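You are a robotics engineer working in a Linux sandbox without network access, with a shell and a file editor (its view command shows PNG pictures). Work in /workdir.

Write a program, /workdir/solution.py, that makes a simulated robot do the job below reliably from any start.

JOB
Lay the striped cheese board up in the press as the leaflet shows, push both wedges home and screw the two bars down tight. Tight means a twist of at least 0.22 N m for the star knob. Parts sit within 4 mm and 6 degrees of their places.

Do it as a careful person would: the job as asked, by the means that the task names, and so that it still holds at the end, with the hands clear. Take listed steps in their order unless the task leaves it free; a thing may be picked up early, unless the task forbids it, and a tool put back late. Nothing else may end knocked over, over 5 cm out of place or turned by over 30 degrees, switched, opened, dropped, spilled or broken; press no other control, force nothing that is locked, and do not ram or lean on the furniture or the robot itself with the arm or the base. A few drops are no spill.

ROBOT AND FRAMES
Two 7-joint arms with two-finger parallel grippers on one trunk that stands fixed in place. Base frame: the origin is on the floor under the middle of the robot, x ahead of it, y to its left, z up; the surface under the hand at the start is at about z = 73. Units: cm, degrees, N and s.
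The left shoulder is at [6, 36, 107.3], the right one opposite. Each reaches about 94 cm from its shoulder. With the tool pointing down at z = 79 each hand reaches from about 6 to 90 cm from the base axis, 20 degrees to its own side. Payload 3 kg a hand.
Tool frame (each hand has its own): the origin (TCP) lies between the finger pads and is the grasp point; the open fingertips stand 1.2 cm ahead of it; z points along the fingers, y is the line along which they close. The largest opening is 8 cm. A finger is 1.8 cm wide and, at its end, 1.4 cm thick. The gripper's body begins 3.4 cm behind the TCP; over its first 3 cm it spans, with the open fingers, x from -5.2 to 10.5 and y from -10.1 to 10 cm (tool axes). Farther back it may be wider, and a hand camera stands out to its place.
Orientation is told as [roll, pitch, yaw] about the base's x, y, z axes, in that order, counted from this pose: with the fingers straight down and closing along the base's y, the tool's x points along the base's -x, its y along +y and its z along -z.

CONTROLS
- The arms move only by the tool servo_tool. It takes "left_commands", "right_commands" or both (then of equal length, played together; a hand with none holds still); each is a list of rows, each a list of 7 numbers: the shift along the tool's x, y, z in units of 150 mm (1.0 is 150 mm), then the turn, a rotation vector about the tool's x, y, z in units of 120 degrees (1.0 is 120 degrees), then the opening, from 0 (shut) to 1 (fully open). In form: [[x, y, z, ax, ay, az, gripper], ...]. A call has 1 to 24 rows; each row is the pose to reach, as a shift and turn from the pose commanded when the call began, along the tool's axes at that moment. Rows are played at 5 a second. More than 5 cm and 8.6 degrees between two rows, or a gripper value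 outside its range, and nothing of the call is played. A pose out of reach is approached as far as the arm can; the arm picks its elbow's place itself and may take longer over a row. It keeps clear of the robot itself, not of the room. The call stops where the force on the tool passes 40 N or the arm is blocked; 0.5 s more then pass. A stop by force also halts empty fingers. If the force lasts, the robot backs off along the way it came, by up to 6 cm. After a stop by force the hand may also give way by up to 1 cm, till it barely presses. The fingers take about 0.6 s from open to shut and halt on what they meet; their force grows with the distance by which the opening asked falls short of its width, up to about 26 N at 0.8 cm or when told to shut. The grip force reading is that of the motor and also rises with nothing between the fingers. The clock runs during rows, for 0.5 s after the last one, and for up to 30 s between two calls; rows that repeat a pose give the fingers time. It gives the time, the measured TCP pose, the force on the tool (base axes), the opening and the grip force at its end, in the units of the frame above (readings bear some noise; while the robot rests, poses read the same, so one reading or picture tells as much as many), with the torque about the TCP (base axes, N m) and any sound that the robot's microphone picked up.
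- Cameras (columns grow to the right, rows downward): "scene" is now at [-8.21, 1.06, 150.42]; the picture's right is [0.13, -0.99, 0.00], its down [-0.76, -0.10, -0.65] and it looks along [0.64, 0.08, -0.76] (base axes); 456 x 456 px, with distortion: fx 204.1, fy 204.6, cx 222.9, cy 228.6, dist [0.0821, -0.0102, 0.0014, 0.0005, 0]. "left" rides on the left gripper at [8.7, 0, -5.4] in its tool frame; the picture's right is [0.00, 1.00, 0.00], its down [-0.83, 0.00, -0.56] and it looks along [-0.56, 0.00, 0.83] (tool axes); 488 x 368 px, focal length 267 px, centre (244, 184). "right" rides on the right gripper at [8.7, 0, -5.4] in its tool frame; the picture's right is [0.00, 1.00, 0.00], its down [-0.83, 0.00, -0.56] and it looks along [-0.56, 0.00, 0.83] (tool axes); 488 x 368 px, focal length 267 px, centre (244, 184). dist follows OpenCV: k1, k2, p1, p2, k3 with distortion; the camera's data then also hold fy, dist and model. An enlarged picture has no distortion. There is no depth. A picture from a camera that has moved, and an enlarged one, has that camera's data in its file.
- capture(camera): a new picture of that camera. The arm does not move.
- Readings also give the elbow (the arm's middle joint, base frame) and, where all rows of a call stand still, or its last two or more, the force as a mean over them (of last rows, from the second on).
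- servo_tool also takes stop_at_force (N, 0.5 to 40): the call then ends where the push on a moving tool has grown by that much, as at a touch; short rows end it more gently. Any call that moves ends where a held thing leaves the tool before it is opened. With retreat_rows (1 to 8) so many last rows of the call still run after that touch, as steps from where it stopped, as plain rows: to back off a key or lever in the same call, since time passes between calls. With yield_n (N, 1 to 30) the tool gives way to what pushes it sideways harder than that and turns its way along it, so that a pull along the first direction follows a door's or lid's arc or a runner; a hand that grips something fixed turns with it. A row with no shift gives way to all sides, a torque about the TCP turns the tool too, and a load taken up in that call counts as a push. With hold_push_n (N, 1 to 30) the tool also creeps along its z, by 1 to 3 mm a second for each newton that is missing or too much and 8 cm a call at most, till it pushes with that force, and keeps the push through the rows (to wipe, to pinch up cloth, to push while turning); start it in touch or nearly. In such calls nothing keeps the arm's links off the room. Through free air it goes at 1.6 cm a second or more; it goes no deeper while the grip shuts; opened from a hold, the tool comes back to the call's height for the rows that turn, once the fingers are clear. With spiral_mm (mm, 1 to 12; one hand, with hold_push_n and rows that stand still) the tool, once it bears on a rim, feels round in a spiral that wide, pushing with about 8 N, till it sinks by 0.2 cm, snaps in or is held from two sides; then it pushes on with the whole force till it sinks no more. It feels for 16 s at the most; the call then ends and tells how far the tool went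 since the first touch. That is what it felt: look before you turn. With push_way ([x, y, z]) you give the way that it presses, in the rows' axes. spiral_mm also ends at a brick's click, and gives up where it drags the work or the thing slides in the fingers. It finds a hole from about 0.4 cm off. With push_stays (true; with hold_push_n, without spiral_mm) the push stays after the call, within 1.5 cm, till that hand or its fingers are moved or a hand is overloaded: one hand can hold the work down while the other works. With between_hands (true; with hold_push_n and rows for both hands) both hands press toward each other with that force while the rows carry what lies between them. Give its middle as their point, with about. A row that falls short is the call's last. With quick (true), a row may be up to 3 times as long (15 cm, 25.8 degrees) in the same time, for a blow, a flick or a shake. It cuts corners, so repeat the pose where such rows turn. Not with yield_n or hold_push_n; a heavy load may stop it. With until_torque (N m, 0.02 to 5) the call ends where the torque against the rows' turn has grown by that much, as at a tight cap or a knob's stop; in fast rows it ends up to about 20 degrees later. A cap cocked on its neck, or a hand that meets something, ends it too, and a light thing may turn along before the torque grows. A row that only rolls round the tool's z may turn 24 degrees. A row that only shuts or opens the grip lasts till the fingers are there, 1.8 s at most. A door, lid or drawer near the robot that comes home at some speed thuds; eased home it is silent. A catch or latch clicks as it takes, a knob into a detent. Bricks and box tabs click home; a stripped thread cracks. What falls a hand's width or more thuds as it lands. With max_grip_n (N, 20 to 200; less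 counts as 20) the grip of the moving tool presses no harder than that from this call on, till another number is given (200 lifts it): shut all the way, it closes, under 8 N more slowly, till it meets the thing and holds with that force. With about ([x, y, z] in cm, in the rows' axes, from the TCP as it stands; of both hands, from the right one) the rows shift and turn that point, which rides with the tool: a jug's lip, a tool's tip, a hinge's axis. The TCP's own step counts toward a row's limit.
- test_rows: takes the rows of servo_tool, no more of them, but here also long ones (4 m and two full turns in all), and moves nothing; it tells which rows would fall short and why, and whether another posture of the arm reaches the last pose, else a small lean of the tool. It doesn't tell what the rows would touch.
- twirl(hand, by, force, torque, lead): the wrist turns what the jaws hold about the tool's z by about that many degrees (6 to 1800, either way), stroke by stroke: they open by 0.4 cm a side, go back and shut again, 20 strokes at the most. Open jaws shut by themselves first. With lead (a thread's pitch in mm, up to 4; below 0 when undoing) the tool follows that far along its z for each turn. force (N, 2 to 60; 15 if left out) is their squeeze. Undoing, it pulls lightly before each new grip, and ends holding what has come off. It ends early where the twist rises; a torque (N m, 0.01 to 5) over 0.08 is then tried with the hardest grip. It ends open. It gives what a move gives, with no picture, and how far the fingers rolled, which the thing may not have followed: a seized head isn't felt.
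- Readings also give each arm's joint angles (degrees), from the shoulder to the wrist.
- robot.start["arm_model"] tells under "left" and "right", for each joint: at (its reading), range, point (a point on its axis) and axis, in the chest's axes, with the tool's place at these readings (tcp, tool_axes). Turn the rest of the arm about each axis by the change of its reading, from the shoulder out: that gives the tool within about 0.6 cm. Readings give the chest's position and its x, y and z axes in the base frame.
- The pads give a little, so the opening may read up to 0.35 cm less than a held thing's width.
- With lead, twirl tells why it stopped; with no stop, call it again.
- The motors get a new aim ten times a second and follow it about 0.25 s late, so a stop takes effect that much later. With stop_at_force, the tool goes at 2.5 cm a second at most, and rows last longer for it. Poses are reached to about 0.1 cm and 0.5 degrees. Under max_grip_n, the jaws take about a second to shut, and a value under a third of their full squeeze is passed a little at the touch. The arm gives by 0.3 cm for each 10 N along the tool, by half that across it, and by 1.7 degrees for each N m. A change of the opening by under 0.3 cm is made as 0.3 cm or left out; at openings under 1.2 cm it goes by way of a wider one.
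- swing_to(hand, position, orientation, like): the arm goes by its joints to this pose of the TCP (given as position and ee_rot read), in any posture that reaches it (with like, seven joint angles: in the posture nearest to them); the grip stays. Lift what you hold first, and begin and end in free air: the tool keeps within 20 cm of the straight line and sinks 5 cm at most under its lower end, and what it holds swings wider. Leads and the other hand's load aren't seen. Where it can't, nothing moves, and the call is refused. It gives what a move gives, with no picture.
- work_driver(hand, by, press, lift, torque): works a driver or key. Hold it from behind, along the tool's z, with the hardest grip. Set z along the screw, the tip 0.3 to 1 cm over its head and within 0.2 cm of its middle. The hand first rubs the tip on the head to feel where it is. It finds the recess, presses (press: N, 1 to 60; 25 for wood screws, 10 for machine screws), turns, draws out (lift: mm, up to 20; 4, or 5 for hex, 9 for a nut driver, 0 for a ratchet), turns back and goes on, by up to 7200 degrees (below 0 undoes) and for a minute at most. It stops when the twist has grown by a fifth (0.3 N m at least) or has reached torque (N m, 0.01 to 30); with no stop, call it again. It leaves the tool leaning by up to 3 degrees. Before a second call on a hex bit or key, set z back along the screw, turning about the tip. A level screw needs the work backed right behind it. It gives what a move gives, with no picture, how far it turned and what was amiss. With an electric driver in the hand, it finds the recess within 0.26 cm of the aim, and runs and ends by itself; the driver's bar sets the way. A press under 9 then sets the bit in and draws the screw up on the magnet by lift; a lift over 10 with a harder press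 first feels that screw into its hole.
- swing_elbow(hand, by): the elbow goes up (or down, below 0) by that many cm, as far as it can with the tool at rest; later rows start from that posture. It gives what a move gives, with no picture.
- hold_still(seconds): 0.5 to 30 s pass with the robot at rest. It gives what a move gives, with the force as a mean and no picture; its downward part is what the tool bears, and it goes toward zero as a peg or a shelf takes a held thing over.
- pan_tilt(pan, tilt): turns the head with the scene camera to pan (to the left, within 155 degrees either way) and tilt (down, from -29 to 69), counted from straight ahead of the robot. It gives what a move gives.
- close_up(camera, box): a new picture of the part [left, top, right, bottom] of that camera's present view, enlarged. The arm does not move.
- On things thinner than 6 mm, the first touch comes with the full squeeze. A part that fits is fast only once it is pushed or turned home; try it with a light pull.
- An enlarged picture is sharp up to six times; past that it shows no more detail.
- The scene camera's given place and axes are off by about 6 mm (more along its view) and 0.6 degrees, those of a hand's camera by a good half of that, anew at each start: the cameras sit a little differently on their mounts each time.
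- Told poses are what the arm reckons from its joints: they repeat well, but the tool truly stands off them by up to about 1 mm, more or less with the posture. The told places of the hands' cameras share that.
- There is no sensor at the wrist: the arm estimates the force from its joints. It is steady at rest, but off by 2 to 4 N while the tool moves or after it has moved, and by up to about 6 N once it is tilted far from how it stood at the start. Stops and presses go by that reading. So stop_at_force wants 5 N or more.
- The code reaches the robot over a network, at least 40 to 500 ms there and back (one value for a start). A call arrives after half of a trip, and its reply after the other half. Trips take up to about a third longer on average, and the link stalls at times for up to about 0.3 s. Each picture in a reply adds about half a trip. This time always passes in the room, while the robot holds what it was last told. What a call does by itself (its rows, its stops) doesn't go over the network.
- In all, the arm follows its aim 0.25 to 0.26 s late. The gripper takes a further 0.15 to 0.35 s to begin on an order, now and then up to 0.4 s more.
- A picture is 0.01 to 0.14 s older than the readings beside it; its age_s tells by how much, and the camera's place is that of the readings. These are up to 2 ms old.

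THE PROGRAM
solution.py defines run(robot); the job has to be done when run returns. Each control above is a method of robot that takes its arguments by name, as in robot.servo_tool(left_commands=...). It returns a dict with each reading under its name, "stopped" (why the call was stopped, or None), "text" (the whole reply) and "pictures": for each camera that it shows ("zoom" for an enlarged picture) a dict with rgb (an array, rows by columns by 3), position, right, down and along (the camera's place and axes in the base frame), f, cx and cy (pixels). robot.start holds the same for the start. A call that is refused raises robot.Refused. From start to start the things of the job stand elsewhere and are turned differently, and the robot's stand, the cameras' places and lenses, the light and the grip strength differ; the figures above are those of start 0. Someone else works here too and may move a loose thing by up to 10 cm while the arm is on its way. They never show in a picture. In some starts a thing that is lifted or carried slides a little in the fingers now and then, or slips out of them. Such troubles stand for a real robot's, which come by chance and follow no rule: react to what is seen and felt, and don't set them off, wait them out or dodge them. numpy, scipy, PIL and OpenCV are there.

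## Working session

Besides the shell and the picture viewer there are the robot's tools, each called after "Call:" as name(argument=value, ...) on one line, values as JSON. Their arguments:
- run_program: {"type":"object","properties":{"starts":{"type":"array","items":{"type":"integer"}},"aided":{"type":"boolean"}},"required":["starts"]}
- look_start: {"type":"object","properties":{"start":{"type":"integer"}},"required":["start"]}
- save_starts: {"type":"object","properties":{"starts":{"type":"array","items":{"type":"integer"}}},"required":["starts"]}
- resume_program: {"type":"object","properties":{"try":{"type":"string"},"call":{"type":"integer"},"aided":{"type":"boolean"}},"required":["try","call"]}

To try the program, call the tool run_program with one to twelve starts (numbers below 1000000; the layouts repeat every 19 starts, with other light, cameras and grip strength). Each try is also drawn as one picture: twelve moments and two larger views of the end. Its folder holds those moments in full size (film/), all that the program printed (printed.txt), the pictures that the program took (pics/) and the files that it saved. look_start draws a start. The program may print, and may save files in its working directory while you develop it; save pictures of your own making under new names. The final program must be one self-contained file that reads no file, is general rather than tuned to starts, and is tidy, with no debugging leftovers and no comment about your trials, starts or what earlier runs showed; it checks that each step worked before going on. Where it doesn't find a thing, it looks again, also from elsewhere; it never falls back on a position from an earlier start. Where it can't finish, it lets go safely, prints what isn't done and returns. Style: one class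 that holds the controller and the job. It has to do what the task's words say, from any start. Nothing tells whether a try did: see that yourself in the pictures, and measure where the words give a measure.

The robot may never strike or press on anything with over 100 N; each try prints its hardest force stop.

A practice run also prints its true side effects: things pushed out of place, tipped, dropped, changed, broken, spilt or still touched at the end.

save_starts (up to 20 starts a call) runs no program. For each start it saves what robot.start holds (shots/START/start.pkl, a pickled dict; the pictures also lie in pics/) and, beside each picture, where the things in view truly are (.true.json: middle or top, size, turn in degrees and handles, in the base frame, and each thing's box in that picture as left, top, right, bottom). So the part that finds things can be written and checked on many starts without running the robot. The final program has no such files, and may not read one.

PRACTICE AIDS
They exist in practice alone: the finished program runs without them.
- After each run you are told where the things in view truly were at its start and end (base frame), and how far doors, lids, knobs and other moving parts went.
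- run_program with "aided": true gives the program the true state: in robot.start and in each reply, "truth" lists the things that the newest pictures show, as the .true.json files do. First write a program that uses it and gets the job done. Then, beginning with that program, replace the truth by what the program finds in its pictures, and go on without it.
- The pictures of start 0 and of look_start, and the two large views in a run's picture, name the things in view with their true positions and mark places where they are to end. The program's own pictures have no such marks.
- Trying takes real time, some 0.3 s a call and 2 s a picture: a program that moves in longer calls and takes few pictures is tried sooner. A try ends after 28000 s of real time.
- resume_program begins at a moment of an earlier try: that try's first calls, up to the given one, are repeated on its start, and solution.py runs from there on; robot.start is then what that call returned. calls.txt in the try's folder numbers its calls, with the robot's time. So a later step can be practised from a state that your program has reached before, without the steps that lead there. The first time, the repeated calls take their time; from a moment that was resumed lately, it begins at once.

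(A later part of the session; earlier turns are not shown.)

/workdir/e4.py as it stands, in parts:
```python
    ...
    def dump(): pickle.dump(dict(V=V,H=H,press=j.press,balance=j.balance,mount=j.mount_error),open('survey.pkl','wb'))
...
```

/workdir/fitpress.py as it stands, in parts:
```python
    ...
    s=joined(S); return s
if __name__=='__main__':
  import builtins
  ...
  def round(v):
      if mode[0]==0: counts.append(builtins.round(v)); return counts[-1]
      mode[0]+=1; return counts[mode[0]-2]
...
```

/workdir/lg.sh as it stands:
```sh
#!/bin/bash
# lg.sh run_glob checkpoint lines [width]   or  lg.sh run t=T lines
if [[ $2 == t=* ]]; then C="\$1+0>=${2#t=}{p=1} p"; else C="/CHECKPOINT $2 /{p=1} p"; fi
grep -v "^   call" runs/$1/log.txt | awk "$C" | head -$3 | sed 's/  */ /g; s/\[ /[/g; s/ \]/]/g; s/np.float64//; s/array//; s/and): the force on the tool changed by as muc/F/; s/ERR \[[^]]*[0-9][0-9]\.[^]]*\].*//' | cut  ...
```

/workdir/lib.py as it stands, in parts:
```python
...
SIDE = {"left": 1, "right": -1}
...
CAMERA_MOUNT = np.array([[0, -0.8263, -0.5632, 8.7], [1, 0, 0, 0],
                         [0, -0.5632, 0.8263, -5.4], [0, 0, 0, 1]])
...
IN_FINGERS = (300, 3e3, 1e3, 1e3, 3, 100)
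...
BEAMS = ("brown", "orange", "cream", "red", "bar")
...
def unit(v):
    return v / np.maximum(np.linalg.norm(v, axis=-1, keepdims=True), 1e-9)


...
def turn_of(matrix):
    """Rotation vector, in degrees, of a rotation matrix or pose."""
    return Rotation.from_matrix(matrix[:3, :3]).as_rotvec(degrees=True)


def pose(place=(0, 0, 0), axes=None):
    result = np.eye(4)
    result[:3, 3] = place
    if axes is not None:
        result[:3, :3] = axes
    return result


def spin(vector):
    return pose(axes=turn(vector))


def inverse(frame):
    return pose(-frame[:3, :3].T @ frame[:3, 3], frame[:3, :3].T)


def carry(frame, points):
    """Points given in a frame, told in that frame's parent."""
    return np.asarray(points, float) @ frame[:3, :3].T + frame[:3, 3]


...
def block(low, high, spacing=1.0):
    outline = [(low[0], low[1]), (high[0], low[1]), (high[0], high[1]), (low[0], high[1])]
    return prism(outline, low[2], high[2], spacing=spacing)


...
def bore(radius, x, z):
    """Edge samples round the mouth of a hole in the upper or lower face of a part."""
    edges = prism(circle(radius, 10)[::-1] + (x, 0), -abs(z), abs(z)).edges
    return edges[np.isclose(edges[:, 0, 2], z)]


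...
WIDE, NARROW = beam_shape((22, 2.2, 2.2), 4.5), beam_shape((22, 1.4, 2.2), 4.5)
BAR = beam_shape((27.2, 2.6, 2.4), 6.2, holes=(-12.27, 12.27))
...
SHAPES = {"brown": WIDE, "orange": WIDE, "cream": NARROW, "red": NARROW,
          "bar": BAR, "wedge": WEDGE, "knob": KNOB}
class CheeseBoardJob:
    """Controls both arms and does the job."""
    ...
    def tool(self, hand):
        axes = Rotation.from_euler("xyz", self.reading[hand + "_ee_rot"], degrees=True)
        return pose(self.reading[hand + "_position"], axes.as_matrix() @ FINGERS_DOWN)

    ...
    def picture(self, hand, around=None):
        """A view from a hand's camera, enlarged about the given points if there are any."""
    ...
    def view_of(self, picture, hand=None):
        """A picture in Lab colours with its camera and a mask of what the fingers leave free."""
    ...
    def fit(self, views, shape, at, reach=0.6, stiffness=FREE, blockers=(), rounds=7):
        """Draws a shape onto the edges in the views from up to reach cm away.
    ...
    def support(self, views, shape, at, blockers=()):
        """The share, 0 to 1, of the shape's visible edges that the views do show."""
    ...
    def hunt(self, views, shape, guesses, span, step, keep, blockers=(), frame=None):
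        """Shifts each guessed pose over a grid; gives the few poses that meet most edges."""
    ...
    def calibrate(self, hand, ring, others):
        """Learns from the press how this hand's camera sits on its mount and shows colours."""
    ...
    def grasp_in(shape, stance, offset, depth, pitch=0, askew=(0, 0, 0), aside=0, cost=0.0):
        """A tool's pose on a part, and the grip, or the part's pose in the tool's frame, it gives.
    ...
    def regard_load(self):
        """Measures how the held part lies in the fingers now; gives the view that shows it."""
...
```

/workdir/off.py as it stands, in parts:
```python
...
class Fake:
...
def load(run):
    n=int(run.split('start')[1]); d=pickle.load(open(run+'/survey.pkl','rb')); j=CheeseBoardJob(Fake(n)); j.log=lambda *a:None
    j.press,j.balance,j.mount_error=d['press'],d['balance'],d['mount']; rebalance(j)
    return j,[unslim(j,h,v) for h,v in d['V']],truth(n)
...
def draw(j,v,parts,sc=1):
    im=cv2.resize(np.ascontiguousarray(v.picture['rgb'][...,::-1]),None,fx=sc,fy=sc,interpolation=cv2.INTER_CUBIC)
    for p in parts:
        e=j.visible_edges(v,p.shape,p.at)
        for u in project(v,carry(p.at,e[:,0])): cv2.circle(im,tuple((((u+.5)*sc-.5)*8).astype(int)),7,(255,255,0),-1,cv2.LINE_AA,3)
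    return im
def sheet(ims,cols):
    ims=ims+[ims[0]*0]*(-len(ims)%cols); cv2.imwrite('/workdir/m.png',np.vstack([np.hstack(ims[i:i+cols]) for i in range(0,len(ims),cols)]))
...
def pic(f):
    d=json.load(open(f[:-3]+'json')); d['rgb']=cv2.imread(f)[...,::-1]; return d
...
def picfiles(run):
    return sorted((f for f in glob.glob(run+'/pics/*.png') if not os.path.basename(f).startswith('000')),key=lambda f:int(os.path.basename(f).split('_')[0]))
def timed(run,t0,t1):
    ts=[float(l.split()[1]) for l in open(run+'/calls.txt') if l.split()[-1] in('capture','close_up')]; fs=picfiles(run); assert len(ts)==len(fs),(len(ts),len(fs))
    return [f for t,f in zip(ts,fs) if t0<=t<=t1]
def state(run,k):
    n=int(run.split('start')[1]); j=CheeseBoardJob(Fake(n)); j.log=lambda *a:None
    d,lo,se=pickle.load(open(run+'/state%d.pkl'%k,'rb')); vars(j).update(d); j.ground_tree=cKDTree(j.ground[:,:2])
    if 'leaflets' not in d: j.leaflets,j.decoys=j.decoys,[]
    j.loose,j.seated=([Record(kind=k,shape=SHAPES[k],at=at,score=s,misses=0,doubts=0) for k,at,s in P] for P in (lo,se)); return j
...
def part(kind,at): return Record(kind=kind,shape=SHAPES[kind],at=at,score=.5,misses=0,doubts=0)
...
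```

```bash
cd /workdir && cat >> off.py <<'E'
def recal(run,py):
    """job calibrated from the pictures of a final-build run; cached"""
    n=int(run.split('start')[1]); j=CheeseBoardJob(Fake(n)); j.log=lambda *a:print(*[np.round(w,2) if isinstance(w,(float,np.floating,np.ndarray)) else w for w in a]); j.truth_error=lambda p:''
    if os.path.exists(run+'/cal.pkl'):
        j.press,j.mount_error,j.balance=pickle.load(open(run+'/cal.pkl','rb')); return j
    fs=picfiles(run); fs=fs[[i for i,f in enumerate(fs) if 'zoom' in f][0]+1:]; j.press=pose((66.3,py,77))
    for h in SIDE:
        W=[j.view_of(pic(f),h) for f in [f for f in fs if h in os.path.basename(f)][:29]]; j.calibrate(h,W[:8],W[8:])
    pickle.dump((j.press,j.mount_error,j.balance),open(run+'/cal.pkl','wb')); return j
def load_view(j,f,hand,width):
    j.reading=dict(j.reading); j.reading[hand+'_gripper_width']=width
    v=j.view_of(pic(f),hand); v.camera=CAMERA_MOUNT@j.mount_error[hand]; return v
E
cat > t64.py <<'E'
from off import *
run='runs/031_start107'; j=recal(run,6.2)
g=j.grasp_in(WIDE,pose(),4.5,1.7); j.held=Record(**vars(g),hand='left',part=part('brown',pose())); j.tool=lambda h:pose(); ims=[]
for f in timed(run,240,260):
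    v=load_view(j,f,'left',2.15); j.picture=lambda h:v
    j.regard_load(); ims.append(draw(j,v,[part('brown',j.held.grip)],1.2))
sheet(ims,3)
E
python3 t64.py; echo; grep -h " load " runs/02[489]*/log.txt | awk '{print}' | python3 -c "
import sys,re,numpy as np
n=0
for l in sys.stdin:
    v=[np.array(x.split(),float) for x in re.findall(r'\[([^]]*)\]',l)]; n+=1
    if np.abs(v[1]).max()>.3 or np.abs(v[2]).max()>2.5: print(re.sub(' +',' ',l.strip()))
print(n)"
```

```text
calibrated left 17 [66.34  6.24 77.01] 0.03 [0.   0.02 1.06] [ 0.03 -0.04 -0.2 ] 0.78
calibrated right 20 [66.35  6.24 77.02] 0.08 [ 0.4  -0.36  0.15] [ 0.08 -0.13  0.36] 0.7
load 2.15 [0.58 0.34 0.58 0.03] [-0.03 -0.02  0.  ] [-0.    0.11 -0.1 ] 
load 2.15 [0.61 0.61 0.55 0.35] [ 0.01 -0.    0.15] [-0.   -0.18 -0.01] 
load 2.15 [0.42 0.38 0.42 0.27] [ 0.54  0.   -1.71] [  0.   -12.38   0.02] 

529 load 2.17 [0.62 0.63 0.62 0.34] [-0.01 0.03 -0.36] [ 0. -2.1 0.16] ERR [ 0. -0.08 0.33] yaw -89.0 tilt 0
883 load 3.06 [0.3 0.17 0.36 0.27] [ 0.22 -0.01 -0.23] [ 0. 3.42 -0.01] ERR [-0.47 0.09 0.03] yaw 28.0 tilt 31
1277 load 3.5 [0.67 0.68 0.35 0.38] [-0.31 0.02 0.28] [-0. -0.2 0. ] ERR [ -3.08 -18.18 3.47] yaw -138.0 tilt 0
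1492 load 3.48 [0.21 0.22 0.15 0.24] [ 0.7 -0.01 0.58] [ 0. 23.31 -0. ] ERR [ 0.49 0.75 -0.24] yaw -138.0 tilt 0
453 load 1.33 [0.54 0.58 0.51 0.61] [ 0.09 -0. 0.31] [ 0. 2.68 -0.02] ERR [ 0.08 -0.01 0.08] yaw -90.0 tilt 4
508 load 2.15 [0.68 0.68 0.68 0.39] [-0. 0.01 -0.37] [ 0. -1.66 0.05] ERR [0.05 0.01 0.22] yaw -90.0 tilt 0
753 load 1.33 [0.63 0.65 0.54 0.43] [-0.09 -0.01 0.45] [ 0. 2.46 -0.05] ERR [-0.04 -0.07 -0.44] yaw 141.0 tilt 4
765 load 1.33 [0.56 0.59 0.58 0.45] [ 0.01 0.01 -0.47] [ 0. -1.68 0.03] ERR [0.1 0.01 0.17] yaw -90.0 tilt 1
906 load 2.11 [0.37 0.62 0.64 0.53] [-0.75 -0. 0.45] [ 0. 1.53 -0.03] ERR [ 0.1 -0.03 -0.36] yaw -87.0 tilt 0
1022 load 3.04 [0.27 0.22 0.08 0.29] [ 0.81 0.02 -0.94] [ 0. -11.6 0.01] ERR [-1.29 -0.34 0. ] yaw 91.0 tilt 7
1221 load 2.89 [0.57 0.65 0.33 0.5 ] [-0.17 0.01 -0.22] [-0. -7.71 0.02] ERR [ 0.29 -0. 0.22] yaw -134.0 tilt 90
1776 load 3.47 [0.21 0.17 0.17 0.22] [ 0.73 -0.01 -0.51] [-0. -9.21 0. ] ERR [0.27 0.09 0.68] yaw 88.0 tilt 0
646 load 1.34 [0.58 0.58 0.65 0.29] [ 0.01 -0.03 -0.31] [-0. -1.64 -0.16] ERR [-0.04 0.02 0.33] yaw -91.0 tilt 0
359 load 1.32 [0.64 0.64 0.59 0.67] [ 0. 0.01 -0.32] [ 0. -1.57 0.06] ERR [0.15 0.01 0.34] yaw -90.0 tilt 0
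279 load 1.33 [0.48 0.53 0.51 0.53] [-0.01 -0. -1.38] [-0. -7.58 -0.01] ERR [ 0. -0.05 1.48] yaw 90.0 tilt 0
1257 load 3.58 [0.73 0.56 0.75 0.71] [ 0.23 -0.01 -0.18] [ 0. -2.95 -0.02] ERR [-0.03 0. 0.13] yaw -56.0 tilt 90
1302 load 3.58 [0.73 0.74 0.65 0.65] [0.36 0. 0.27] [ 0. 14.49 -0.02] ERR [-0.11 -0.19 -0.51] yaw 97.0 tilt 89
1647 load 3.58 [0.6 0.65 0.69 0.68] [-0.16 0.02 -0.12] [-0. 7.45 0.02] ERR [ 0.06 -0.01 -0.08] yaw 47.0 tilt 5
1702 load 3.58 [0.23 0.35 0.42 0.45] [ 1.43 0.02 -0.87] [-0. 31.91 0.01] ERR [-0.02 -0.15 0.18] yaw -90.0 tilt 39
1751 load 3.58 [0.24 0.43 0.48 0.49] [ 1.63 0.01 -0.46] [-0. 24.42 0.01] ERR [ 0. -0.17 0.37] yaw -90.0 tilt 34
1760 load 3.58 [0.08 0.23 0.26 0.22] [ 1.03 -0. -1.34] [-0. 19.17 0. ] ERR [-0.04 -0.04 -0.37] yaw -90.0 tilt 66
1863 load 3.58 [0.23 0.47 0.42 0.47] [ 1.65 0. -0.48] [ 0. 24.66 -0. ] ERR [ 0.02 -0.08 0.39] yaw -90.0 tilt 37
1871 load 3.58 [0.05 0.12 0.22 0.12] [ 0.96 0. -0.9 ] [-0. 26.82 0. ] ERR [-0. 0.12 -0.34] yaw -90.0 tilt 62
1877 load 3.58 [0.04 0.1 0.25 0.25] [ 0.99 -0.01 -0.92] [-0. 23.17 0. ] ERR [-0.03 0.08 -0.36] yaw -90.0 tilt 62
1885 load 3.58 [0.06 0.25 0.26 0.23] [ 1.03 0.01 -0.91] [-0. 23.16 0.01] ERR [-0.02 0.06 -0.31] yaw -90.0 tilt 63
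1987 load 3.58 [0.23 0.49 0.38 0.4 ] [ 1.58 0.01 -0.48] [-0. 26. 0.] ERR [ 0.02 -0.03 0.39] yaw -90.0 tilt 37
1995 load 3.58 [0.08 0.33 0.35 0.37] [ 1. 0. -1.1] [-0. 15.62 0.01] ERR [-0.06 0.04 -0.37] yaw -91.0 tilt 62
2043 load 3.58 [0.67 0.68 0.56 0.58] [-0.11 -0. 0.16] [ 0. 3.23 -0. ] ERR [-0.01 -0.05 -0.2 ] yaw 178.0 tilt 90
807 load 1.33 [0.04 0.21 0.14 0.14] [1.16 0. 1.43] [-0. 9.75 0. ] ERR [-1.05 0.02 -1.49] yaw -90.0 tilt 0
875 load 2.11 [0.61 0.61 0.62 0.42] [0.02 0.01 0.31] [-0. 1.42 0.05] ERR [ 0. -0.02 -0.11] yaw 90.0 tilt 2
1185 load 2.57 [0.28 0.47 0.39 0.36] [ 0.06 0. -0.28] [ 0. -3.16 0.03] ERR [-0.03 0.11 -0.36] yaw -90.0 tilt 6
642 load 1.36 [0.57 0.6 0.35 0.39] [ 0.01 0. -0.73] [ 0. -3.47 0. ] ERR [ 0.12 -0.01 0.63] yaw -90.0 tilt 0
646 load 1.36 [0.65 0.52 0.67 0.6 ] [ 0.03 -0. 0.37] [ 0. 1.77 -0.03] ERR [ 0.1 -0.05 0.31] yaw -90.0 tilt 4
1064 load 2.61 [0.14 0.63 0.58 0.39] [ 0.3 -0. -0.58] [ 0. -0.09 -0.02] ERR [-0.05 0.03 0.07] yaw -84.0 tilt 0
1221 load 3.46 [0.53 0.58 0.21 0.21] [ 0.42 0.02 -0.31] [-0. -0.74 0. ] ERR [-0.19 -0.22 0.25] yaw -107.0 tilt 0
441 load 2.18 [0.48 0.5 0.53 0.52] [ 0.05 -0.01 0.32] [ 0. 4.16 -0.02] ERR [ 0.03 -0.02 0.02] yaw -90.0 tilt 4
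506 load 2.14 [0.38 0.06 0.61 0.59] [0.08 0.02 0.62] [-0. 6.12 0.06] ERR [-0.02 0.07 -0.01] yaw -90.0 tilt 7
956 load 3.54 [0.35 0.48 0.58 0.6 ] [-0.59 -0.06 0.74] [ 0. 0.06 -0.04] ERR [-0.01 -0.01 0.04] yaw -132.0 tilt 2
1341 load 3.47 [0.51 0.56 0.51 0.43] [-0.01 0.02 -0.02] [ 0. -4.96 0. ] ERR [-0.03 -0.06 -0.11] yaw 99.0 tilt 0
662 load 1.34 [0.33 0.4 0.33 0.46] [-0.44 0. 0.3 ] [0. 0.09 0. ] ERR [ 0.36 -0.02 -0.31] yaw -89.0 tilt 0
1926 load 3.49 [0.36 0.37 0.25 0.22] [0.55 0.01 0. ] [ 0. 14.07 -0.01] ERR [-0.43 0.29 -0.34] yaw 57.0 tilt 90
2020 load 3.49 [0.71 0.74 0.59 0.23] [ 0.07 0. -0.01] [-0. 3.66 0. ] ERR [-0.05 0.17 -0.01] yaw 29.0 tilt 4
1599 load 3.47 [0.63 0.71 0.56 0.55] [-0.03 -0.01 -0. ] [ 0. -4.77 0. ] ERR [-16.45 -24.45 2.84] yaw 111.0 tilt 0
511 load 2.14 [0.65 0.67 0.65 0.54] [-0.03 -0.01 -0.36] [-0. -2.15 -0.04] ERR [0.09 0.01 0.45] yaw -89.0 tilt 0
833 load 1.31 [0.66 0.66 0.66 0.34] [ 0. -0.01 0.31] [-0. 1.6 -0.02] ERR [ 0.03 -0.07 -0.22] yaw 6.0 tilt 0
838 load 1.31 [0.56 0.63 0.55 0.53] [-0.04 0. -0.31] [-0. -2.26 0.05] ERR [ 0. -0.13 0.13] yaw 90.0 tilt 2
903 load 1.33 [0.62 0.44 0.62 0.65] [ 0.12 -0.01 -0.47] [-0. -1.43 -0.05] ERR [0.09 0.02 0.23] yaw 90.0 tilt 180
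340 load 1.36 [0.68 0.69 0.57 0.68] [-0.01 -0. -0.31] [-0. -1.76 -0.03] ERR [-0.04 0. 0.25] yaw -90.0 tilt 0
1647 load 3.5 [0.57 0.53 0.44 0.59] [-0.13 0.01 -0.01] [ 0. -4.87 -0.01] ERR [-0.06 0.01 -0.19] yaw 153.0 tilt 0
511 load 2.17 [0.46 0.27 0.53 0.38] [-0.01 -0. -0.51] [ 0. -1.89 -0.02] ERR [0.12 0.01 0.52] yaw 90.0 tilt 0
900 load 3.57 [0.54 0.58 0.67 0.5 ] [-0.57 -0.04 0.58] [ 0. 0.17 -0.03] ERR [-0. 0.08 0.01] yaw -91.0 tilt 1
335 load 1.36 [0.65 0.63 0.67 0.53] [ 0.02 -0.02 -0.31] [-0. -1.77 -0.11] ERR [-0.03 0.09 0.24] yaw -90.0 tilt 0
878 load 3.6 [0.66 0.67 0.59 0.58] [-0.32 0.02 -0.01] [-0. 0.27 0. ] ERR [ 0.07 -0.07 -0.01] yaw -19.0 tilt 0
1558 load 3.48 [0.16 0.26 0.19 0.2 ] [ 1.59 -0. -0.77] [ 0. -9.24 -0.01] ERR [0.56 0.92 1.29] yaw -138.0 tilt 0
1753 load 3.48 [0.18 0.12 0.18 0.23] [ 0.66 0.01 -0.47] [ 0. -9.22 0. ] ERR [34.78 22.44 -3.12] yaw 111.0 tilt 0
964 load 4.56 [0.66 0.71 0.68 0.44] [ 0.28 0.02 -0.03] [-0. 2.99 0.03] ERR [0.05 0.01 0.02] yaw -115.0 tilt 82
513 load 2.13 [0.55 0.59 0.59 0.26] [-0. -0. -0.51] [-0. -1.91 -0.02] ERR [0.05 0.03 0.58] yaw -90.0 tilt 0
622 load 1.33 [0.11 0.28 0.3 0.3 ] [-0.91 -0. -0.6 ] [-0. -5.98 0. ] ERR [0.92 0.08 0.75] yaw 90.0 tilt 0
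625 load 1.33 [0.19 0.06 0.25 0.44] [ 0.81 -0. 0.69] [ 0. 6.02 -0.01] ERR [ 0.2 0.07 -0.01] yaw 90.0 tilt 6
632 load 1.33 [ 0.06 0.25 0.13 -0.05] [1.12 0. 0.25] [-0. 4.16 0. ] ERR [-0.95 0.02 -0.25] yaw 90.0 tilt 0
961 load 3.59 [0.41 0.63 0.62 0.63] [-0.31 0.01 -0.06] [-0. 26.06 0.01] ERR [-0.03 -0.05 -0.02] yaw 56.0 tilt 26
998 load 3.59 [0.68 0.76 0.41 0.43] [0.04 0. 0.03] [ 0. 2.87 -0. ] ERR [ 0.01 -0.02 -0.02] yaw 88.0 tilt 81
241 load 2.16 [0.58 0.59 0.55 0.4 ] [-0.24 -0.01 0.5 ] [ 0. 1.83 -0.04] ERR [ 0.36 0.02 -0.48] yaw 90.0 tilt 0
569 load 2.11 [0.14 0.33 0.29 0.26] [ 0.05 -0.01 0.74] [-0. -3.55 -0.08] ERR [0.07 0. 0.51] yaw -90.0 tilt 0
573 load 2.11 [0.45 0.54 0.54 0.48] [-0.04 0.01 0.75] [-0. 3.8 0.08] ERR [ 0.05 0.05 -0.2 ] yaw -90.0 tilt 3
1132 load 2.57 [0.18 0.25 0.31 0.22] [-0. -0.01 0.36] [ 0. 3.01 -0.07] ERR [-0.05 0.09 0.04] yaw -90.0 tilt 3
1215 load 2.57 [0.29 0.41 0.38 0.2 ] [0.01 0.01 0.36] [-0. 2.96 0.06] ERR [ 0.05 0.01 -0. ] yaw 90.0 tilt 177
1320 load 3.48 [0.4 0.44 0.24 0.24] [ 0.07 0. -0.02] [ 0. -4.87 -0. ] ERR [-55.85 -18.65 2.32] yaw -147.0 tilt 0
1748 load 3.48 [0.13 0.25 0.19 0.23] [ 1. 0. -0.6] [ 0. 4.34 -0. ] ERR [ 0.34 -0.03 1.06] yaw -147.0 tilt 0
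1414
```

View /workdir/m.png

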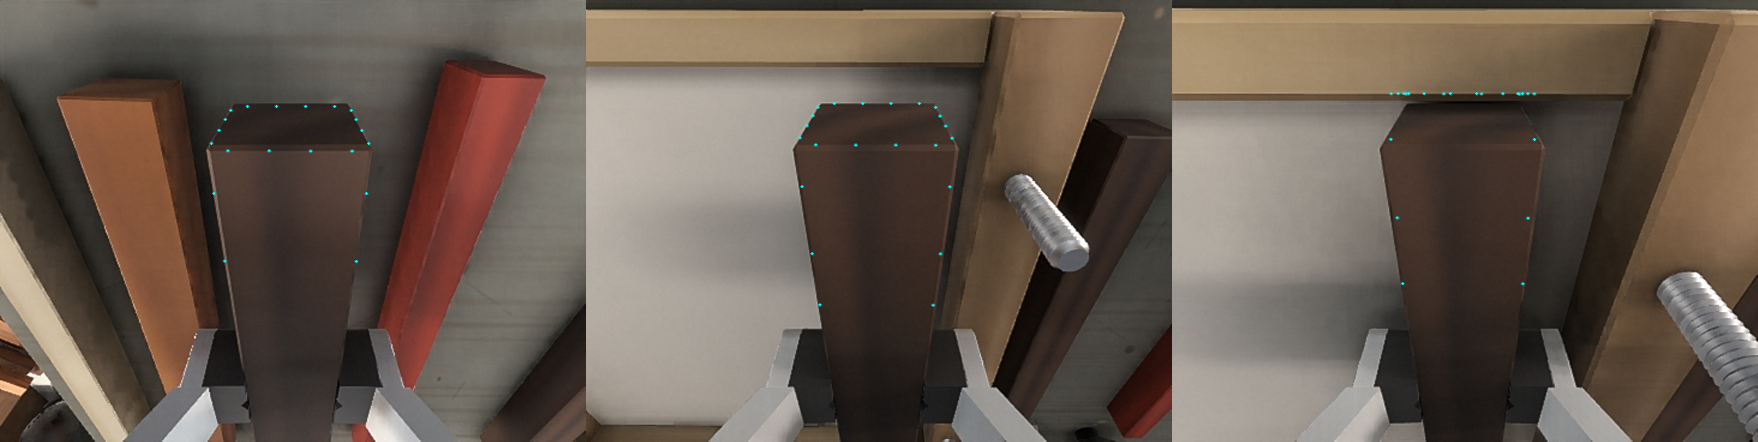

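```bash
cd /workdir; ls runs/029_start31/pics | tail -5; for r in runs/02[3489]* ; do echo -n "$(ls $r/pics 2>/dev/null| wc -l) "; done; grep -E " (load|closed|last look|handover|down|STEP) " runs/029_start31/log.txt | head -12; cat runs/029_start31/pics/782_left.json; df -h /workdir | tail -1
```

```text
978_zoom.png
981_zoom.json
981_zoom.png
983_zoom.json
983_zoom.png
0 0 0 0 0 0 0 0 0 0 0 0 0 0 0 0 0 714 0 0 0 0 0 0 532 504 550 524 550 534 526 570 202 STEP brown [ 0.  10.1  1.1]
220 last look left [ 0.01  0.05 -0.  ] 0.55 cost 0.11 rot [-0.2, -0.3, 0.6] grip [-4.5   0.    0.62]
227 closed 2.17 2.2 [ 0.04 -0.03 -0.01]
229 load 2.17 [0.6  0.46 0.6  0.36] [-0.02  0.    0.  ] [ 0.   -0.21  0.02] ERR [-0.01 -0.   -0.04] yaw -89.0 tilt 0
232 load 2.17 [0.67 0.67 0.49 0.53] [ 0.01 -0.    0.01] [-0.   -0.32 -0.01] ERR [ 0.01 -0.1  -0.07] yaw -90.0 tilt 0
239 down -0.14 [ 0.05 -0.04] [-2.  -3.1  0.2] and): the force on the tool changed by as muc
239 load 2.17 [0.58 0.26 0.58 0.21] [ 0.03  0.01 -0.  ] [-0.    0.02  0.06] ERR [-0.   -0.08 -0.08] yaw -90.0 tilt 0
262 STEP cream [0.  8.3 1.1]
272 last look left [-0.02  0.02  0.  ] 0.68 cost 0.08 rot [-0.1, 0.2, -0.5] grip [-4.5   0.    0.62]
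278 closed 1.36 1.4 [ 0.05  0.07 -0.05]
280 load 1.36 [0.72 0.72 0.65 0.66] [-0.01  0.    0.  ] [-0.    0.29 -0.  ] ERR [-0.02 -0.01 -0.07] yaw -91.0 tilt 0
284 load 1.36 [0.7  0.64 0.67 0.41] [-0.03 -0.01 -0.  ] [ 0.   -0.62 -0.09] ERR [-0.06 -0.03 -0.05] yaw -90.0 tilt 0
{"position": [93.91, 46.45, 90.08], "right": [0.1408, -0.9901, 0.0041], "down": [-0.9759, -0.1394, -0.1679], "along": [0.1667, 0.0197, -0.9858], "f": 267.0, "cx": 244.0, "cy": 184.0, "age_s": 0.024}/dev/vda        252G  3.3G   78G   5% /
```

```bash
cd /workdir && cat > t65.py <<'E'
from off import *
import re
def vec(l): return [np.array(x.replace(',',' ').split(),float) for x in re.findall(r'\[([^]]*)\]',l)]
chains=[]
for run in sorted(glob.glob('runs/029*')):
    j=state(run,0); ts=np.array([float(l.split()[1]) for l in open(run+'/calls.txt') if l.split()[-1] in('capture','close_up')]); fs=picfiles(run); c=None
    for l in open(run+'/log.txt'):
        w=l.split()
        if w[1]=='STEP': kind=w[2]
        if w[1]=='last': hand=w[3]; g0=vec(l)[2]; c=None
        if w[1]=='handover': c=None
        if w[1]=='closed':
            c=dict(run=run,kind=kind,hand=hand,mount=j.mount_error,balance=j.balance,g0=g0,short=vec(l)[0],gw=float(w[3]),items=[]); chains.append(c); down=False
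        if w[1]=='down': down=True
        if w[1]=='load' and c:
            k=[i for i in np.argsort(abs(ts-float(w[0])-.15))[:3] if hand in fs[i]][0]; p=pic(fs[k]); v=vec(l)
            R=np.transpose([p['right'],p['down'],p['along']])@CAMERA_MOUNT[:3,:3].T
            if not c['items']: c['shift']=-c['short']@R*(1,0,1); pos=g0+c['shift']
            est=pos+v[1]
            if v[0].max()>(.25 if kind in BEAMS else .33): pos=est
            c['items'].append(dict(t=w[0],pic=p,width=float(w[2]),old=est,down=down,true=est-v[3]@R if len(v)>3 and abs(v[3]).max()<2 else None,tilt=w[-1])); down=False
chains=[c for c in chains if c['items']]
run='runs/031_start107'; j=recal(run,6.2); t=np.array([-4.53,0,.68])
chains.append(dict(run=run,kind='brown',hand='left',mount=j.mount_error,balance=j.balance,g0=np.array([-4.5,0,.62]),shift=np.zeros(3),gw=2.2,items=[dict(t='0',pic=pic(f),width=2.15,old=t+(k==2)*np.array([.54,0,-1.7]),true=t,down=k==2,tilt='0') for k,f in enumerate(timed(run,240,260))]))
for c in chains:
    s=SHAPES[c['kind']]; j.mount_error,j.balance=c['mount'],c['balance']; it=c['items'][0]; j.reading=dict(j.reading); j.reading[c['hand']+'_gripper_width']=it['width']
    v=j.view_of(it['pic'],c['hand']); v.camera=CAMERA_MOUNT@j.mount_error[c['hand']]
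    G=[j.grasp_in(s,st,s.offset+o,d,p*w) for st in s.stances for o in ((0,-1.5,1.5,-3.5,3,5.5) if s.ends else (0,)) for d in (s.depth,1.15,.75,.3) for p in ((0,12) if s.ends else (0,12,24,35,44,52)) for w in (-1,1)]
    G=[g for g in G if np.linalg.norm(g.grip[:3,3]-c['g0'])<.02 and abs(g.width-c['gw'])<.02]
    c['grip']=pose(c['shift'])@max(G,key=lambda g:j.support([v],s,j.fit([v],s,g.grip,.3,IN_FINGERS))).grip if G else None
chains=[c for c in chains if c['grip'] is not None]
pickle.dump(chains,open('loads.pkl','wb')); print(len(chains),sum(len(c['items']) for c in chains))
E
python3 t65.py; cat > t66.py <<'E'
from off import *
chains=pickle.load(open('loads.pkl','rb')); j=CheeseBoardJob(Fake(0)); j.truth_error=lambda p:''; j.tool=lambda h:pose(); j.reading=dict(j.reading)
def log(*a): j.last=a
j.log=log
def replay(fn,kinds=BEAMS,show=True,lim=(.2,.3)):
    E=[];ims=[];jumps=[]
    for c in chains:
        if c['kind'] not in kinds: continue
        h=c['hand']; j.mount_error,j.balance=c['mount'],c['balance']; j.held=Record(grip=c['grip'],hand=h,part=part(c['kind'],pose()),trusted=True); prev=None
        for it in c['items']:
            j.reading[h+'_gripper_width']=it['width']; v=j.view_of(it['pic'],h); v.camera=CAMERA_MOUNT@j.mount_error[h]; j.picture=lambda h:v; g=j.held.grip
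            fn(j)
            if it['true'] is None: continue
            e=j.held.grip[:3,3]-it['true']; E.append(e); dp=turn_of(j.held.grip@inverse(g))[1]
            if it['down'] and prev is not None: jumps.append(dp)
            prev=e
            if abs(e[0])>lim[0] or abs(e[2])>lim[1]:
                if show: print(len(ims),c['run'][9:],it['t'],c['kind'],'D' if it['down'] else '-',e,'dp %.1f'%dp,'tilt',it['tilt'],np.round(j.last[2],2))
                ims.append(draw(j,v,[Record(shape=getattr(SHAPES[c['kind']],'near',SHAPES[c['kind']]),at=j.held.grip)],.75))
    E=np.array(E); print('n',len(E),'bad',len(ims),'mean',E.mean(0).round(3),'sd',E.std(0).round(3),'max',abs(E).max(0),'jumps>1.2:',np.sum(np.abs(jumps)>1.2),'sd %.2f'%np.median(np.abs(jumps)) if jumps else '')
    if ims and show: sheet(ims[:15],5)
if __name__=='__main__': replay(CheeseBoardJob.regard_load)
E
python3 t66.py
```

```text
187 464
0 start31 511 brown D [-0.21  0.   -0.17] dp -0.3 tilt 0 [0.49 0.54 0.61 0.36]
1 start38 560 orange D [-0.1   0.06 -0.39] dp -1.8 tilt 0 [0.64 0.64 0.5  0.66]
2 start40 275 cream D [ 0.09 -0.01 -0.31] dp -1.6 tilt 0 [0.63 0.63 0.45 0.65]
3 start51 513 orange D [-0.08  0.01 -0.94] dp -3.7 tilt 0 [0.55 0.58 0.58 0.35]
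4 start51 622 red D [-0.88  0.07 -0.74] dp -5.9 tilt 0 [0.13 0.29 0.3  0.23]
5 start51 632 red D [-1.47  0.02 -0.31] dp -6.1 tilt 0 [0.14 0.28 0.33 0.31]
6 start52 334 red - [-0.22  0.    0.11] dp -0.1 tilt 2 [0.66 0.58 0.44 0.52]
7 start52 341 red D [-0.2   0.05  0.17] dp 0.2 tilt 1 [0.63 0.58 0.46 0.44]
8 start52 769 cream D [ 0.09 -0.06 -0.59] dp -4.0 tilt 0 [0.6  0.53 0.6  0.61]
9 start53 632 orange D [-0.09  0.01 -0.6 ] dp -2.1 tilt 0 [0.6  0.62 0.53 0.51]
10 start53 751 red D [-0.12  0.03 -0.33] dp -1.5 tilt 0 [0.64 0.64 0.64 0.54]
n 333 bad 11 mean [-0.01  0.01  0.01] sd [0.13 0.05 0.13] max [1.47 0.15 0.94] jumps>1.2: 10 sd 0.12
```

View /workdir/m.png

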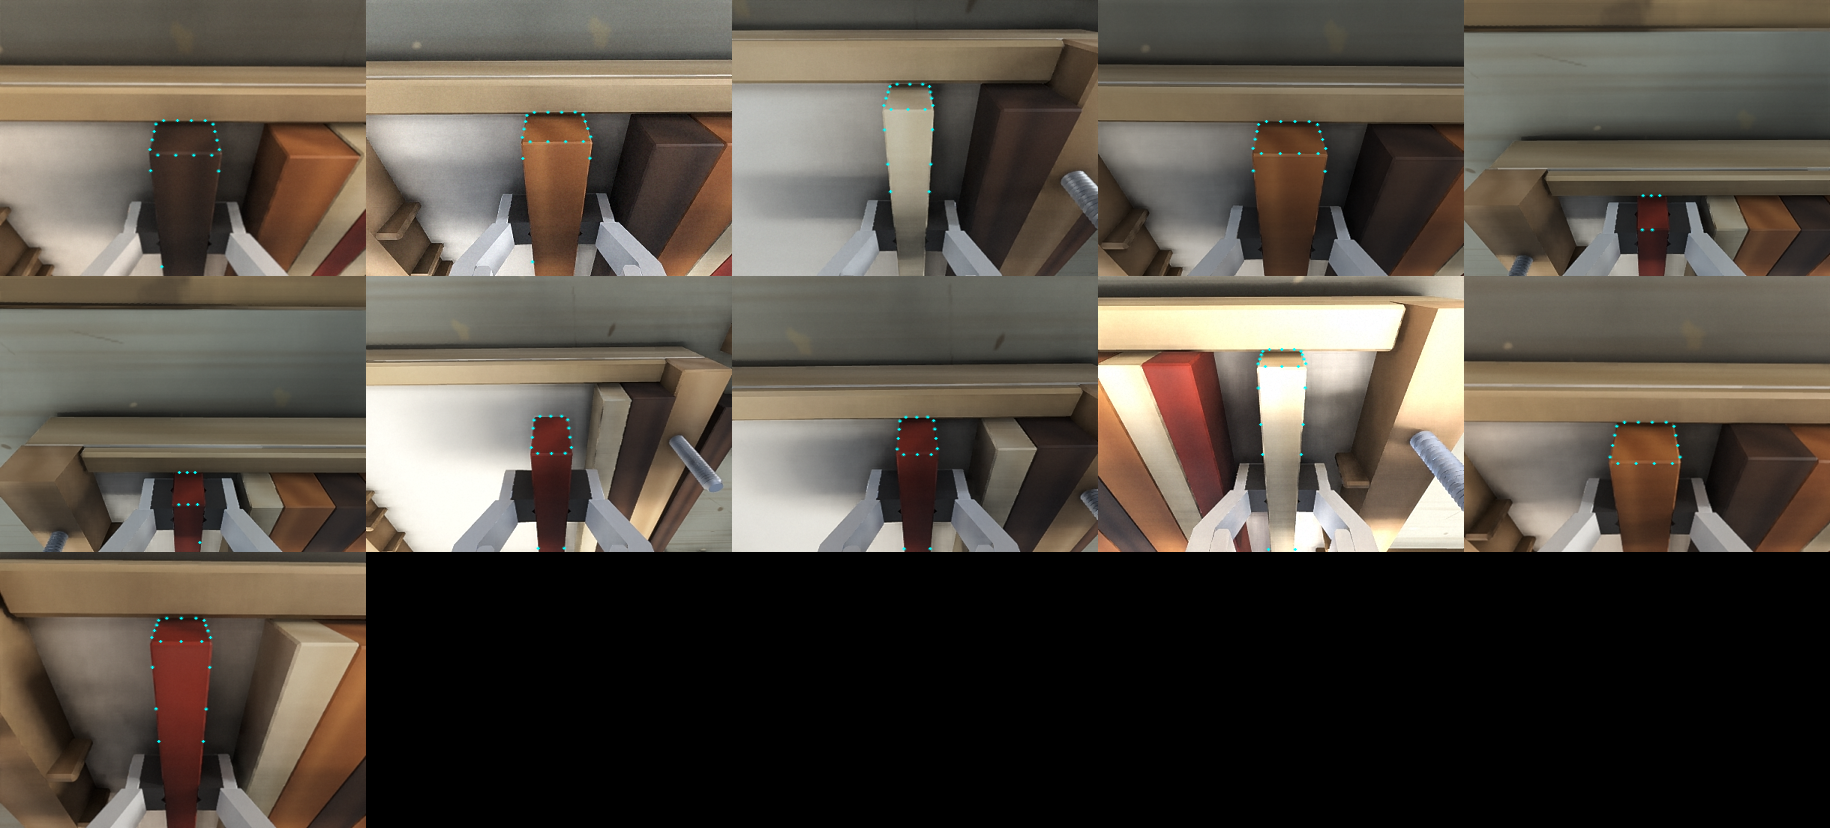

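```bash
cd /workdir && cat > t67.py <<'E'
from t66 import *
def near(shape,spacing,holes):
    b=block(-shape.half,shape.half,spacing)
    b.edges=np.vstack([b.edges]+[bore(0.47,x,z) for x in holes for z in (-shape.half[2],shape.half[2])]); shape.near=b
def make(unmask=True,pen=.12,reach=.3,stiff=IN_FINGERS,keep=False):
    def regard_load(self):
        held, shape = self.held, self.held.part.shape
        view = self.picture(held.hand)
        views = [Record(**dict(vars(view), camera=inverse(self.tool(held.hand)) @ view.camera))]
        if unmask: views[0].free=np.pad(np.ones_like(view.free[3:-3,3:-3]),3)
        guesses = [spin((0, pitch * 11 / shape.half.max(), 0)) @ held.grip
                   for pitch in np.arange(-8, 8.1) * (2 if shape.ends else 0.8)]
        fits = [self.fit(views, shape.near, at, reach, stiff)
                for at in [held.grip] + self.hunt(views, shape.near, guesses, (2, 0, 1), 0.15, 3)]+[held.grip]*keep
        slides = [np.abs(carry(at, shape.points) - carry(held.grip, shape.points)).max()
                  for at in fits]
        scores = [self.support(views, shape.near, at) - pen * np.sqrt(slide)
                  for at, slide in zip(fits, slides)]
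        self.log('load',0,np.array(scores))
        if max(scores) > (0.25 if shape.ends else 0.33):
            held.grip = fits[np.argmax(scores)]
    return regard_load
def fine(sp):
    for s,h in ((WIDE,()),(NARROW,()),(BAR,(-12.27,12.27))): near(s,sp,h)
if __name__=='__main__':
    fine(.45); t=time.time(); replay(make()); print(time.time()-t)
E
python3 t67.py
```

```text
0 start31 511 brown D [-0.2  -0.   -0.03] dp 0.4 tilt 0 [0.63 0.56 0.63 0.57]
1 start51 625 red - [-0.22  0.05  0.06] dp 0.3 tilt 6 [0.73 0.68 0.73 0.54]
2 start53 241 brown - [-0.22  0.01  0.14] dp 0.2 tilt 0 [0.67 0.64 0.71 0.49]
3 start53 569 brown - [-0.13  0.01 -0.31] dp -2.2 tilt 0 [0.17 0.47 0.37 0.29]
4 start53 1132 bar - [ 0.96  0.03 -0.1 ] dp 3.2 tilt 3 [0.37 0.51 0.4  0.4 ]
5 start53 1142 bar D [ 1.04  0.01 -0.17] dp -0.0 tilt 0 [0.63 0.49 0.49 0.55]
n 333 bad 6 mean [0.   0.01 0.02] sd [0.12 0.05 0.09] max [1.04 0.17 0.31] jumps>1.2: 0 sd 0.10
15.383576393127441
```

View /workdir/m.png

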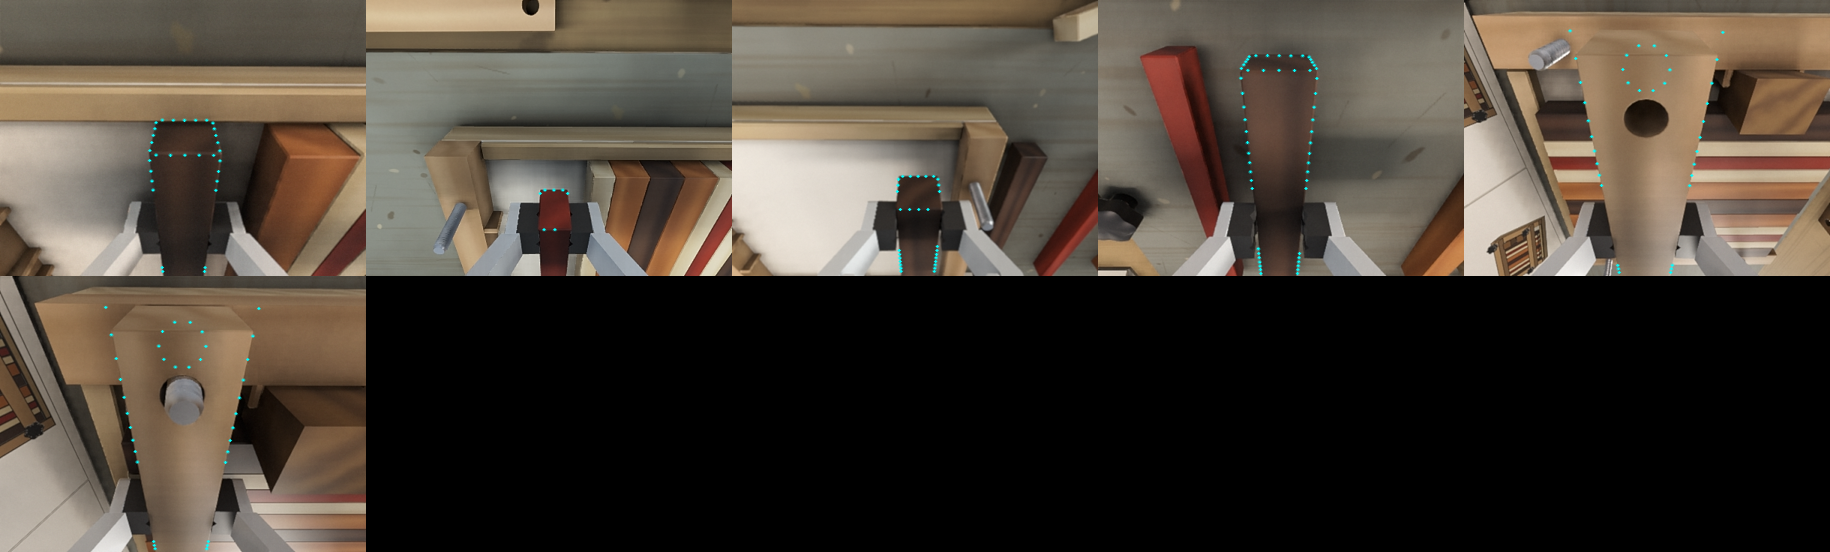

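```bash
cd /workdir && cat > t68.py <<'E'
from t67 import *
def ends(shape):
    b=shape.near; cw=b.edges[(np.abs(unit(b.edges[:,1])[:,0])<.5)|(np.abs(b.edges[:,0,1])<.6)]
    b.tips=Record(solids=b.solids,edges=cw)
def make(w=.5,pen=.12,reach=.3,stiff=IN_FINGERS,keep=3,pstep=2):
    def regard_load(self):
        held, shape = self.held, self.held.part.shape
        view = self.picture(held.hand)
        views = [Record(**dict(vars(view), camera=inverse(self.tool(held.hand)) @ view.camera))]
        views[0].free=np.pad(np.ones_like(view.free[3:-3,3:-3]),3)
        guesses = [spin((0, pitch * 11 / shape.half.max(), 0)) @ held.grip
                   for pitch in np.arange(-16, 16.1,pstep)]
        fits = [self.fit(views, shape.near, at, reach, stiff)
                for at in [held.grip] + self.hunt(views, shape.near, guesses, (2, 0, 1), 0.15, keep)]
        slides = [np.abs(carry(at, shape.points) - carry(held.grip, shape.points)).max()
                  for at in fits]
        scores = [(1-w)*self.support(views, shape.near, at)+w*self.support(views, shape.near.tips, at) - pen * np.sqrt(slide)
                  for at, slide in zip(fits, slides)]
        self.log('load',0,np.array(scores)); k=np.argmax(scores)
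        far=[s for s,at in zip(scores,fits) if np.abs((at-fits[k])[:3,3]).max()>.5]
        M.append(scores[k]-max(far+[0])); S.append(scores[k])
        if max(scores) > 0.25: held.grip = fits[k]
    return regard_load
if __name__=='__main__':
  for sp,kw in ((.45,{}),(.45,dict(w=.3)),(.7,dict(w=.3)),(.45,dict(w=.3,pstep=1,keep=5)),(.45,dict(w=.4,pen=.16,pstep=1,keep=5))):
    fine(sp); [ends(s) for s in (WIDE,NARROW,BAR)]; M=[];S=[]; print(sp,kw); replay(make(**kw),lim=(.25,.3)); print('  margins',np.sort(M)[:8],'scores',np.sort(S)[:5])
  replay(CheeseBoardJob.regard_load,('wedge','knob'),lim=(.25,.25))
E
python3 t68.py
```

```text
0.45 {}
0 start53 569 brown - [-0.13  0.01 -0.31] dp -2.2 tilt 0 [0.17 0.44 0.35 0.25]
1 start53 1132 bar - [ 0.5   0.04 -0.37] dp 1.6 tilt 3 [0.24 0.19 0.26 0.13]
n 333 bad 2 mean [-0.    0.01  0.01] sd [0.1  0.05 0.1 ] max [0.5  0.17 0.37] jumps>1.2: 3 sd 0.10
  margins [0.02 0.09 0.1  0.13 0.13 0.14 0.15 0.15] scores [0.26 0.4  0.41 0.41 0.44]
0.45 {'w': 0.3}
0 start53 569 brown - [-0.13  0.01 -0.31] dp -2.2 tilt 0 [0.17 0.45 0.36 0.27]
1 start53 1132 bar - [ 0.96  0.03 -0.1 ] dp 3.2 tilt 3 [0.29 0.32 0.32 0.24]
2 start53 1142 bar D [ 1.04  0.01 -0.17] dp -0.0 tilt 0 [0.44 0.38 0.44 0.39]
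n 333 bad 3 mean [0.   0.01 0.02] sd [0.12 0.05 0.09] max [1.04 0.17 0.31] jumps>1.2: 2 sd 0.10
  margins [0.   0.03 0.11 0.13 0.14 0.15 0.15 0.15] scores [0.32 0.44 0.45 0.49 0.54]
0.7 {'w': 0.3}
0 start13 216 brown - [ 0.01 -0.1   0.3 ] dp 1.7 tilt 0 [0.61 0.63 0.55 0.63]
n 333 bad 1 mean [-0.    0.01  0.02] sd [0.09 0.05 0.1 ] max [0.2  0.16 0.3 ] jumps>1.2: 0 sd 0.09
  margins [0.1  0.12 0.14 0.15 0.16 0.17 0.17 0.18] scores [0.4  0.46 0.49 0.49 0.5 ]
0.45 {'w': 0.3, 'pstep': 1, 'keep': 5}
n 333 bad 0 mean [-0.    0.01  0.02] sd [0.1  0.05 0.09] max [0.22 0.17 0.29] jumps>1.2: 0 sd 0.10
  margins [0.05 0.08 0.09 0.09 0.1  0.11 0.11 0.12] scores [0.37 0.49 0.5  0.52 0.55]
0.45 {'w': 0.4, 'pen': 0.16, 'pstep': 1, 'keep': 5}
n 333 bad 0 mean [-0.    0.01  0.02] sd [0.1  0.05 0.1 ] max [0.22 0.17 0.29] jumps>1.2: 1 sd 0.09
  margins [0.05 0.1  0.12 0.12 0.14 0.14 0.14 0.16] scores [0.3  0.44 0.47 0.48 0.48]
0 start31 885 wedge - [ 0.41  0.14 -0.71] dp 0.0 tilt 11 [0.31 0.21 0.23 0.23]
1 start31 892 wedge - [ 0.45  0.07 -0.65] dp -0.3 tilt 5 [0.49 0.39 0.34 0.39]
2 start53 989 wedge - [-0.63  0.    0.13] dp 1.1 tilt 0 [0.54 0.55 0.33 0.35]
n 62 bad 3 mean [-0.02 -0.   -0.08] sd [0.13 0.05 0.14] max [0.63 0.17 0.71] jumps>1.2: 1 sd 4.45
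```

```bash
cd /workdir && ./lg.sh 029_start31 t=876 12; ./lg.sh 029_start53 t=980 10
```

```text
876 last look right [0. 0.02 -0.] 0.32 cost 18.28 rot [17.3, -26.9, -20.8] grip [0.55 0. 1.5]
883 closed 3.74 3.6 [-0.01 0.04 0.08]
885 load 3.6 [0.3 0.24 0.23 0.25] [0.01 -0. 0.03] [0. -0.55 -0.01] ERR [-0.67 0.19 0.42] yaw 164.0 tilt 11
885 joints [-19. -30. -3.] [3. 72. 4.]
892 load 3.64 [0.46 0.37 0.37 0.35] [0.02 -0. -0.] [0. 0.57 -0.01] ERR [-0.08 -0.69 0.39] yaw -92.0 tilt 5
892 aim right [-0. -0.01 0.] -0.04 0.45 True
898 down 1.11 [0.03 0.08] [1.3 -3.2 -0.4] F
899 joints [-19. -30. -3.] [-14. 42. 42.]
900 load 3.57 [0.54 0.58 0.67 0.5] [-0.57 -0.04 0.58] [0. 0.17 -0.03] ERR [-0. 0.08 0.01] yaw -91.0 tilt 1
900 aim right [-0.01 -0.02 0.] 0.01 0.44 True
906 down 0.0 [0.02 -0.03] [0.1 -2.3 0.9] hand): the force on the tool changed by as mu
909 started [-0.03 0.11 -1.51] [-1.3 -3.5 12.9] None
987 closed 4.6 3.6 [0.02 0.05 0.01]
989 load 4.6 [0.78 0.82 0.77 0.65] [-0.08 -0.01 -0.03] [0. 1.31 -0.01] ERR [0.08 0.01 0.09] yaw -141.0 tilt 0
989 joints [-2. -31. -19.] [0. 53. -5.]
989 put aside [62. -28. 76.65] [0. -0. 1.] ((90.0), ([25.31, 0. , -0.]))
1004 joints [-2. -31. -19.] [-15. 28. 18.]
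1011 inspected wedge [62.07 -28. 76.61] [0.49 -0.87 0.] [-0. 0. 1.] 0.84 ERR [-0.03 0. 0.11] yaw -60.0 tilt 0
1017 last look right [0.01 -0.03 -0.] 0.73 cost 0.17 rot [0.1, 0.1, 119.7] grip [0. 0. 1.62]
1023 closed 3.59 3.6 [-0.01 -0.09 -0.04]
1025 load 3.59 [0.79 0.79 0.53 0.65] [-0.02 0.01 0.02] [-0. 0.06 0.] ERR [-0.04 -0.04 0.05] yaw -61.0 tilt 0
1025 joints [-2. -31. -19.] [-6. 28. 13.]
```

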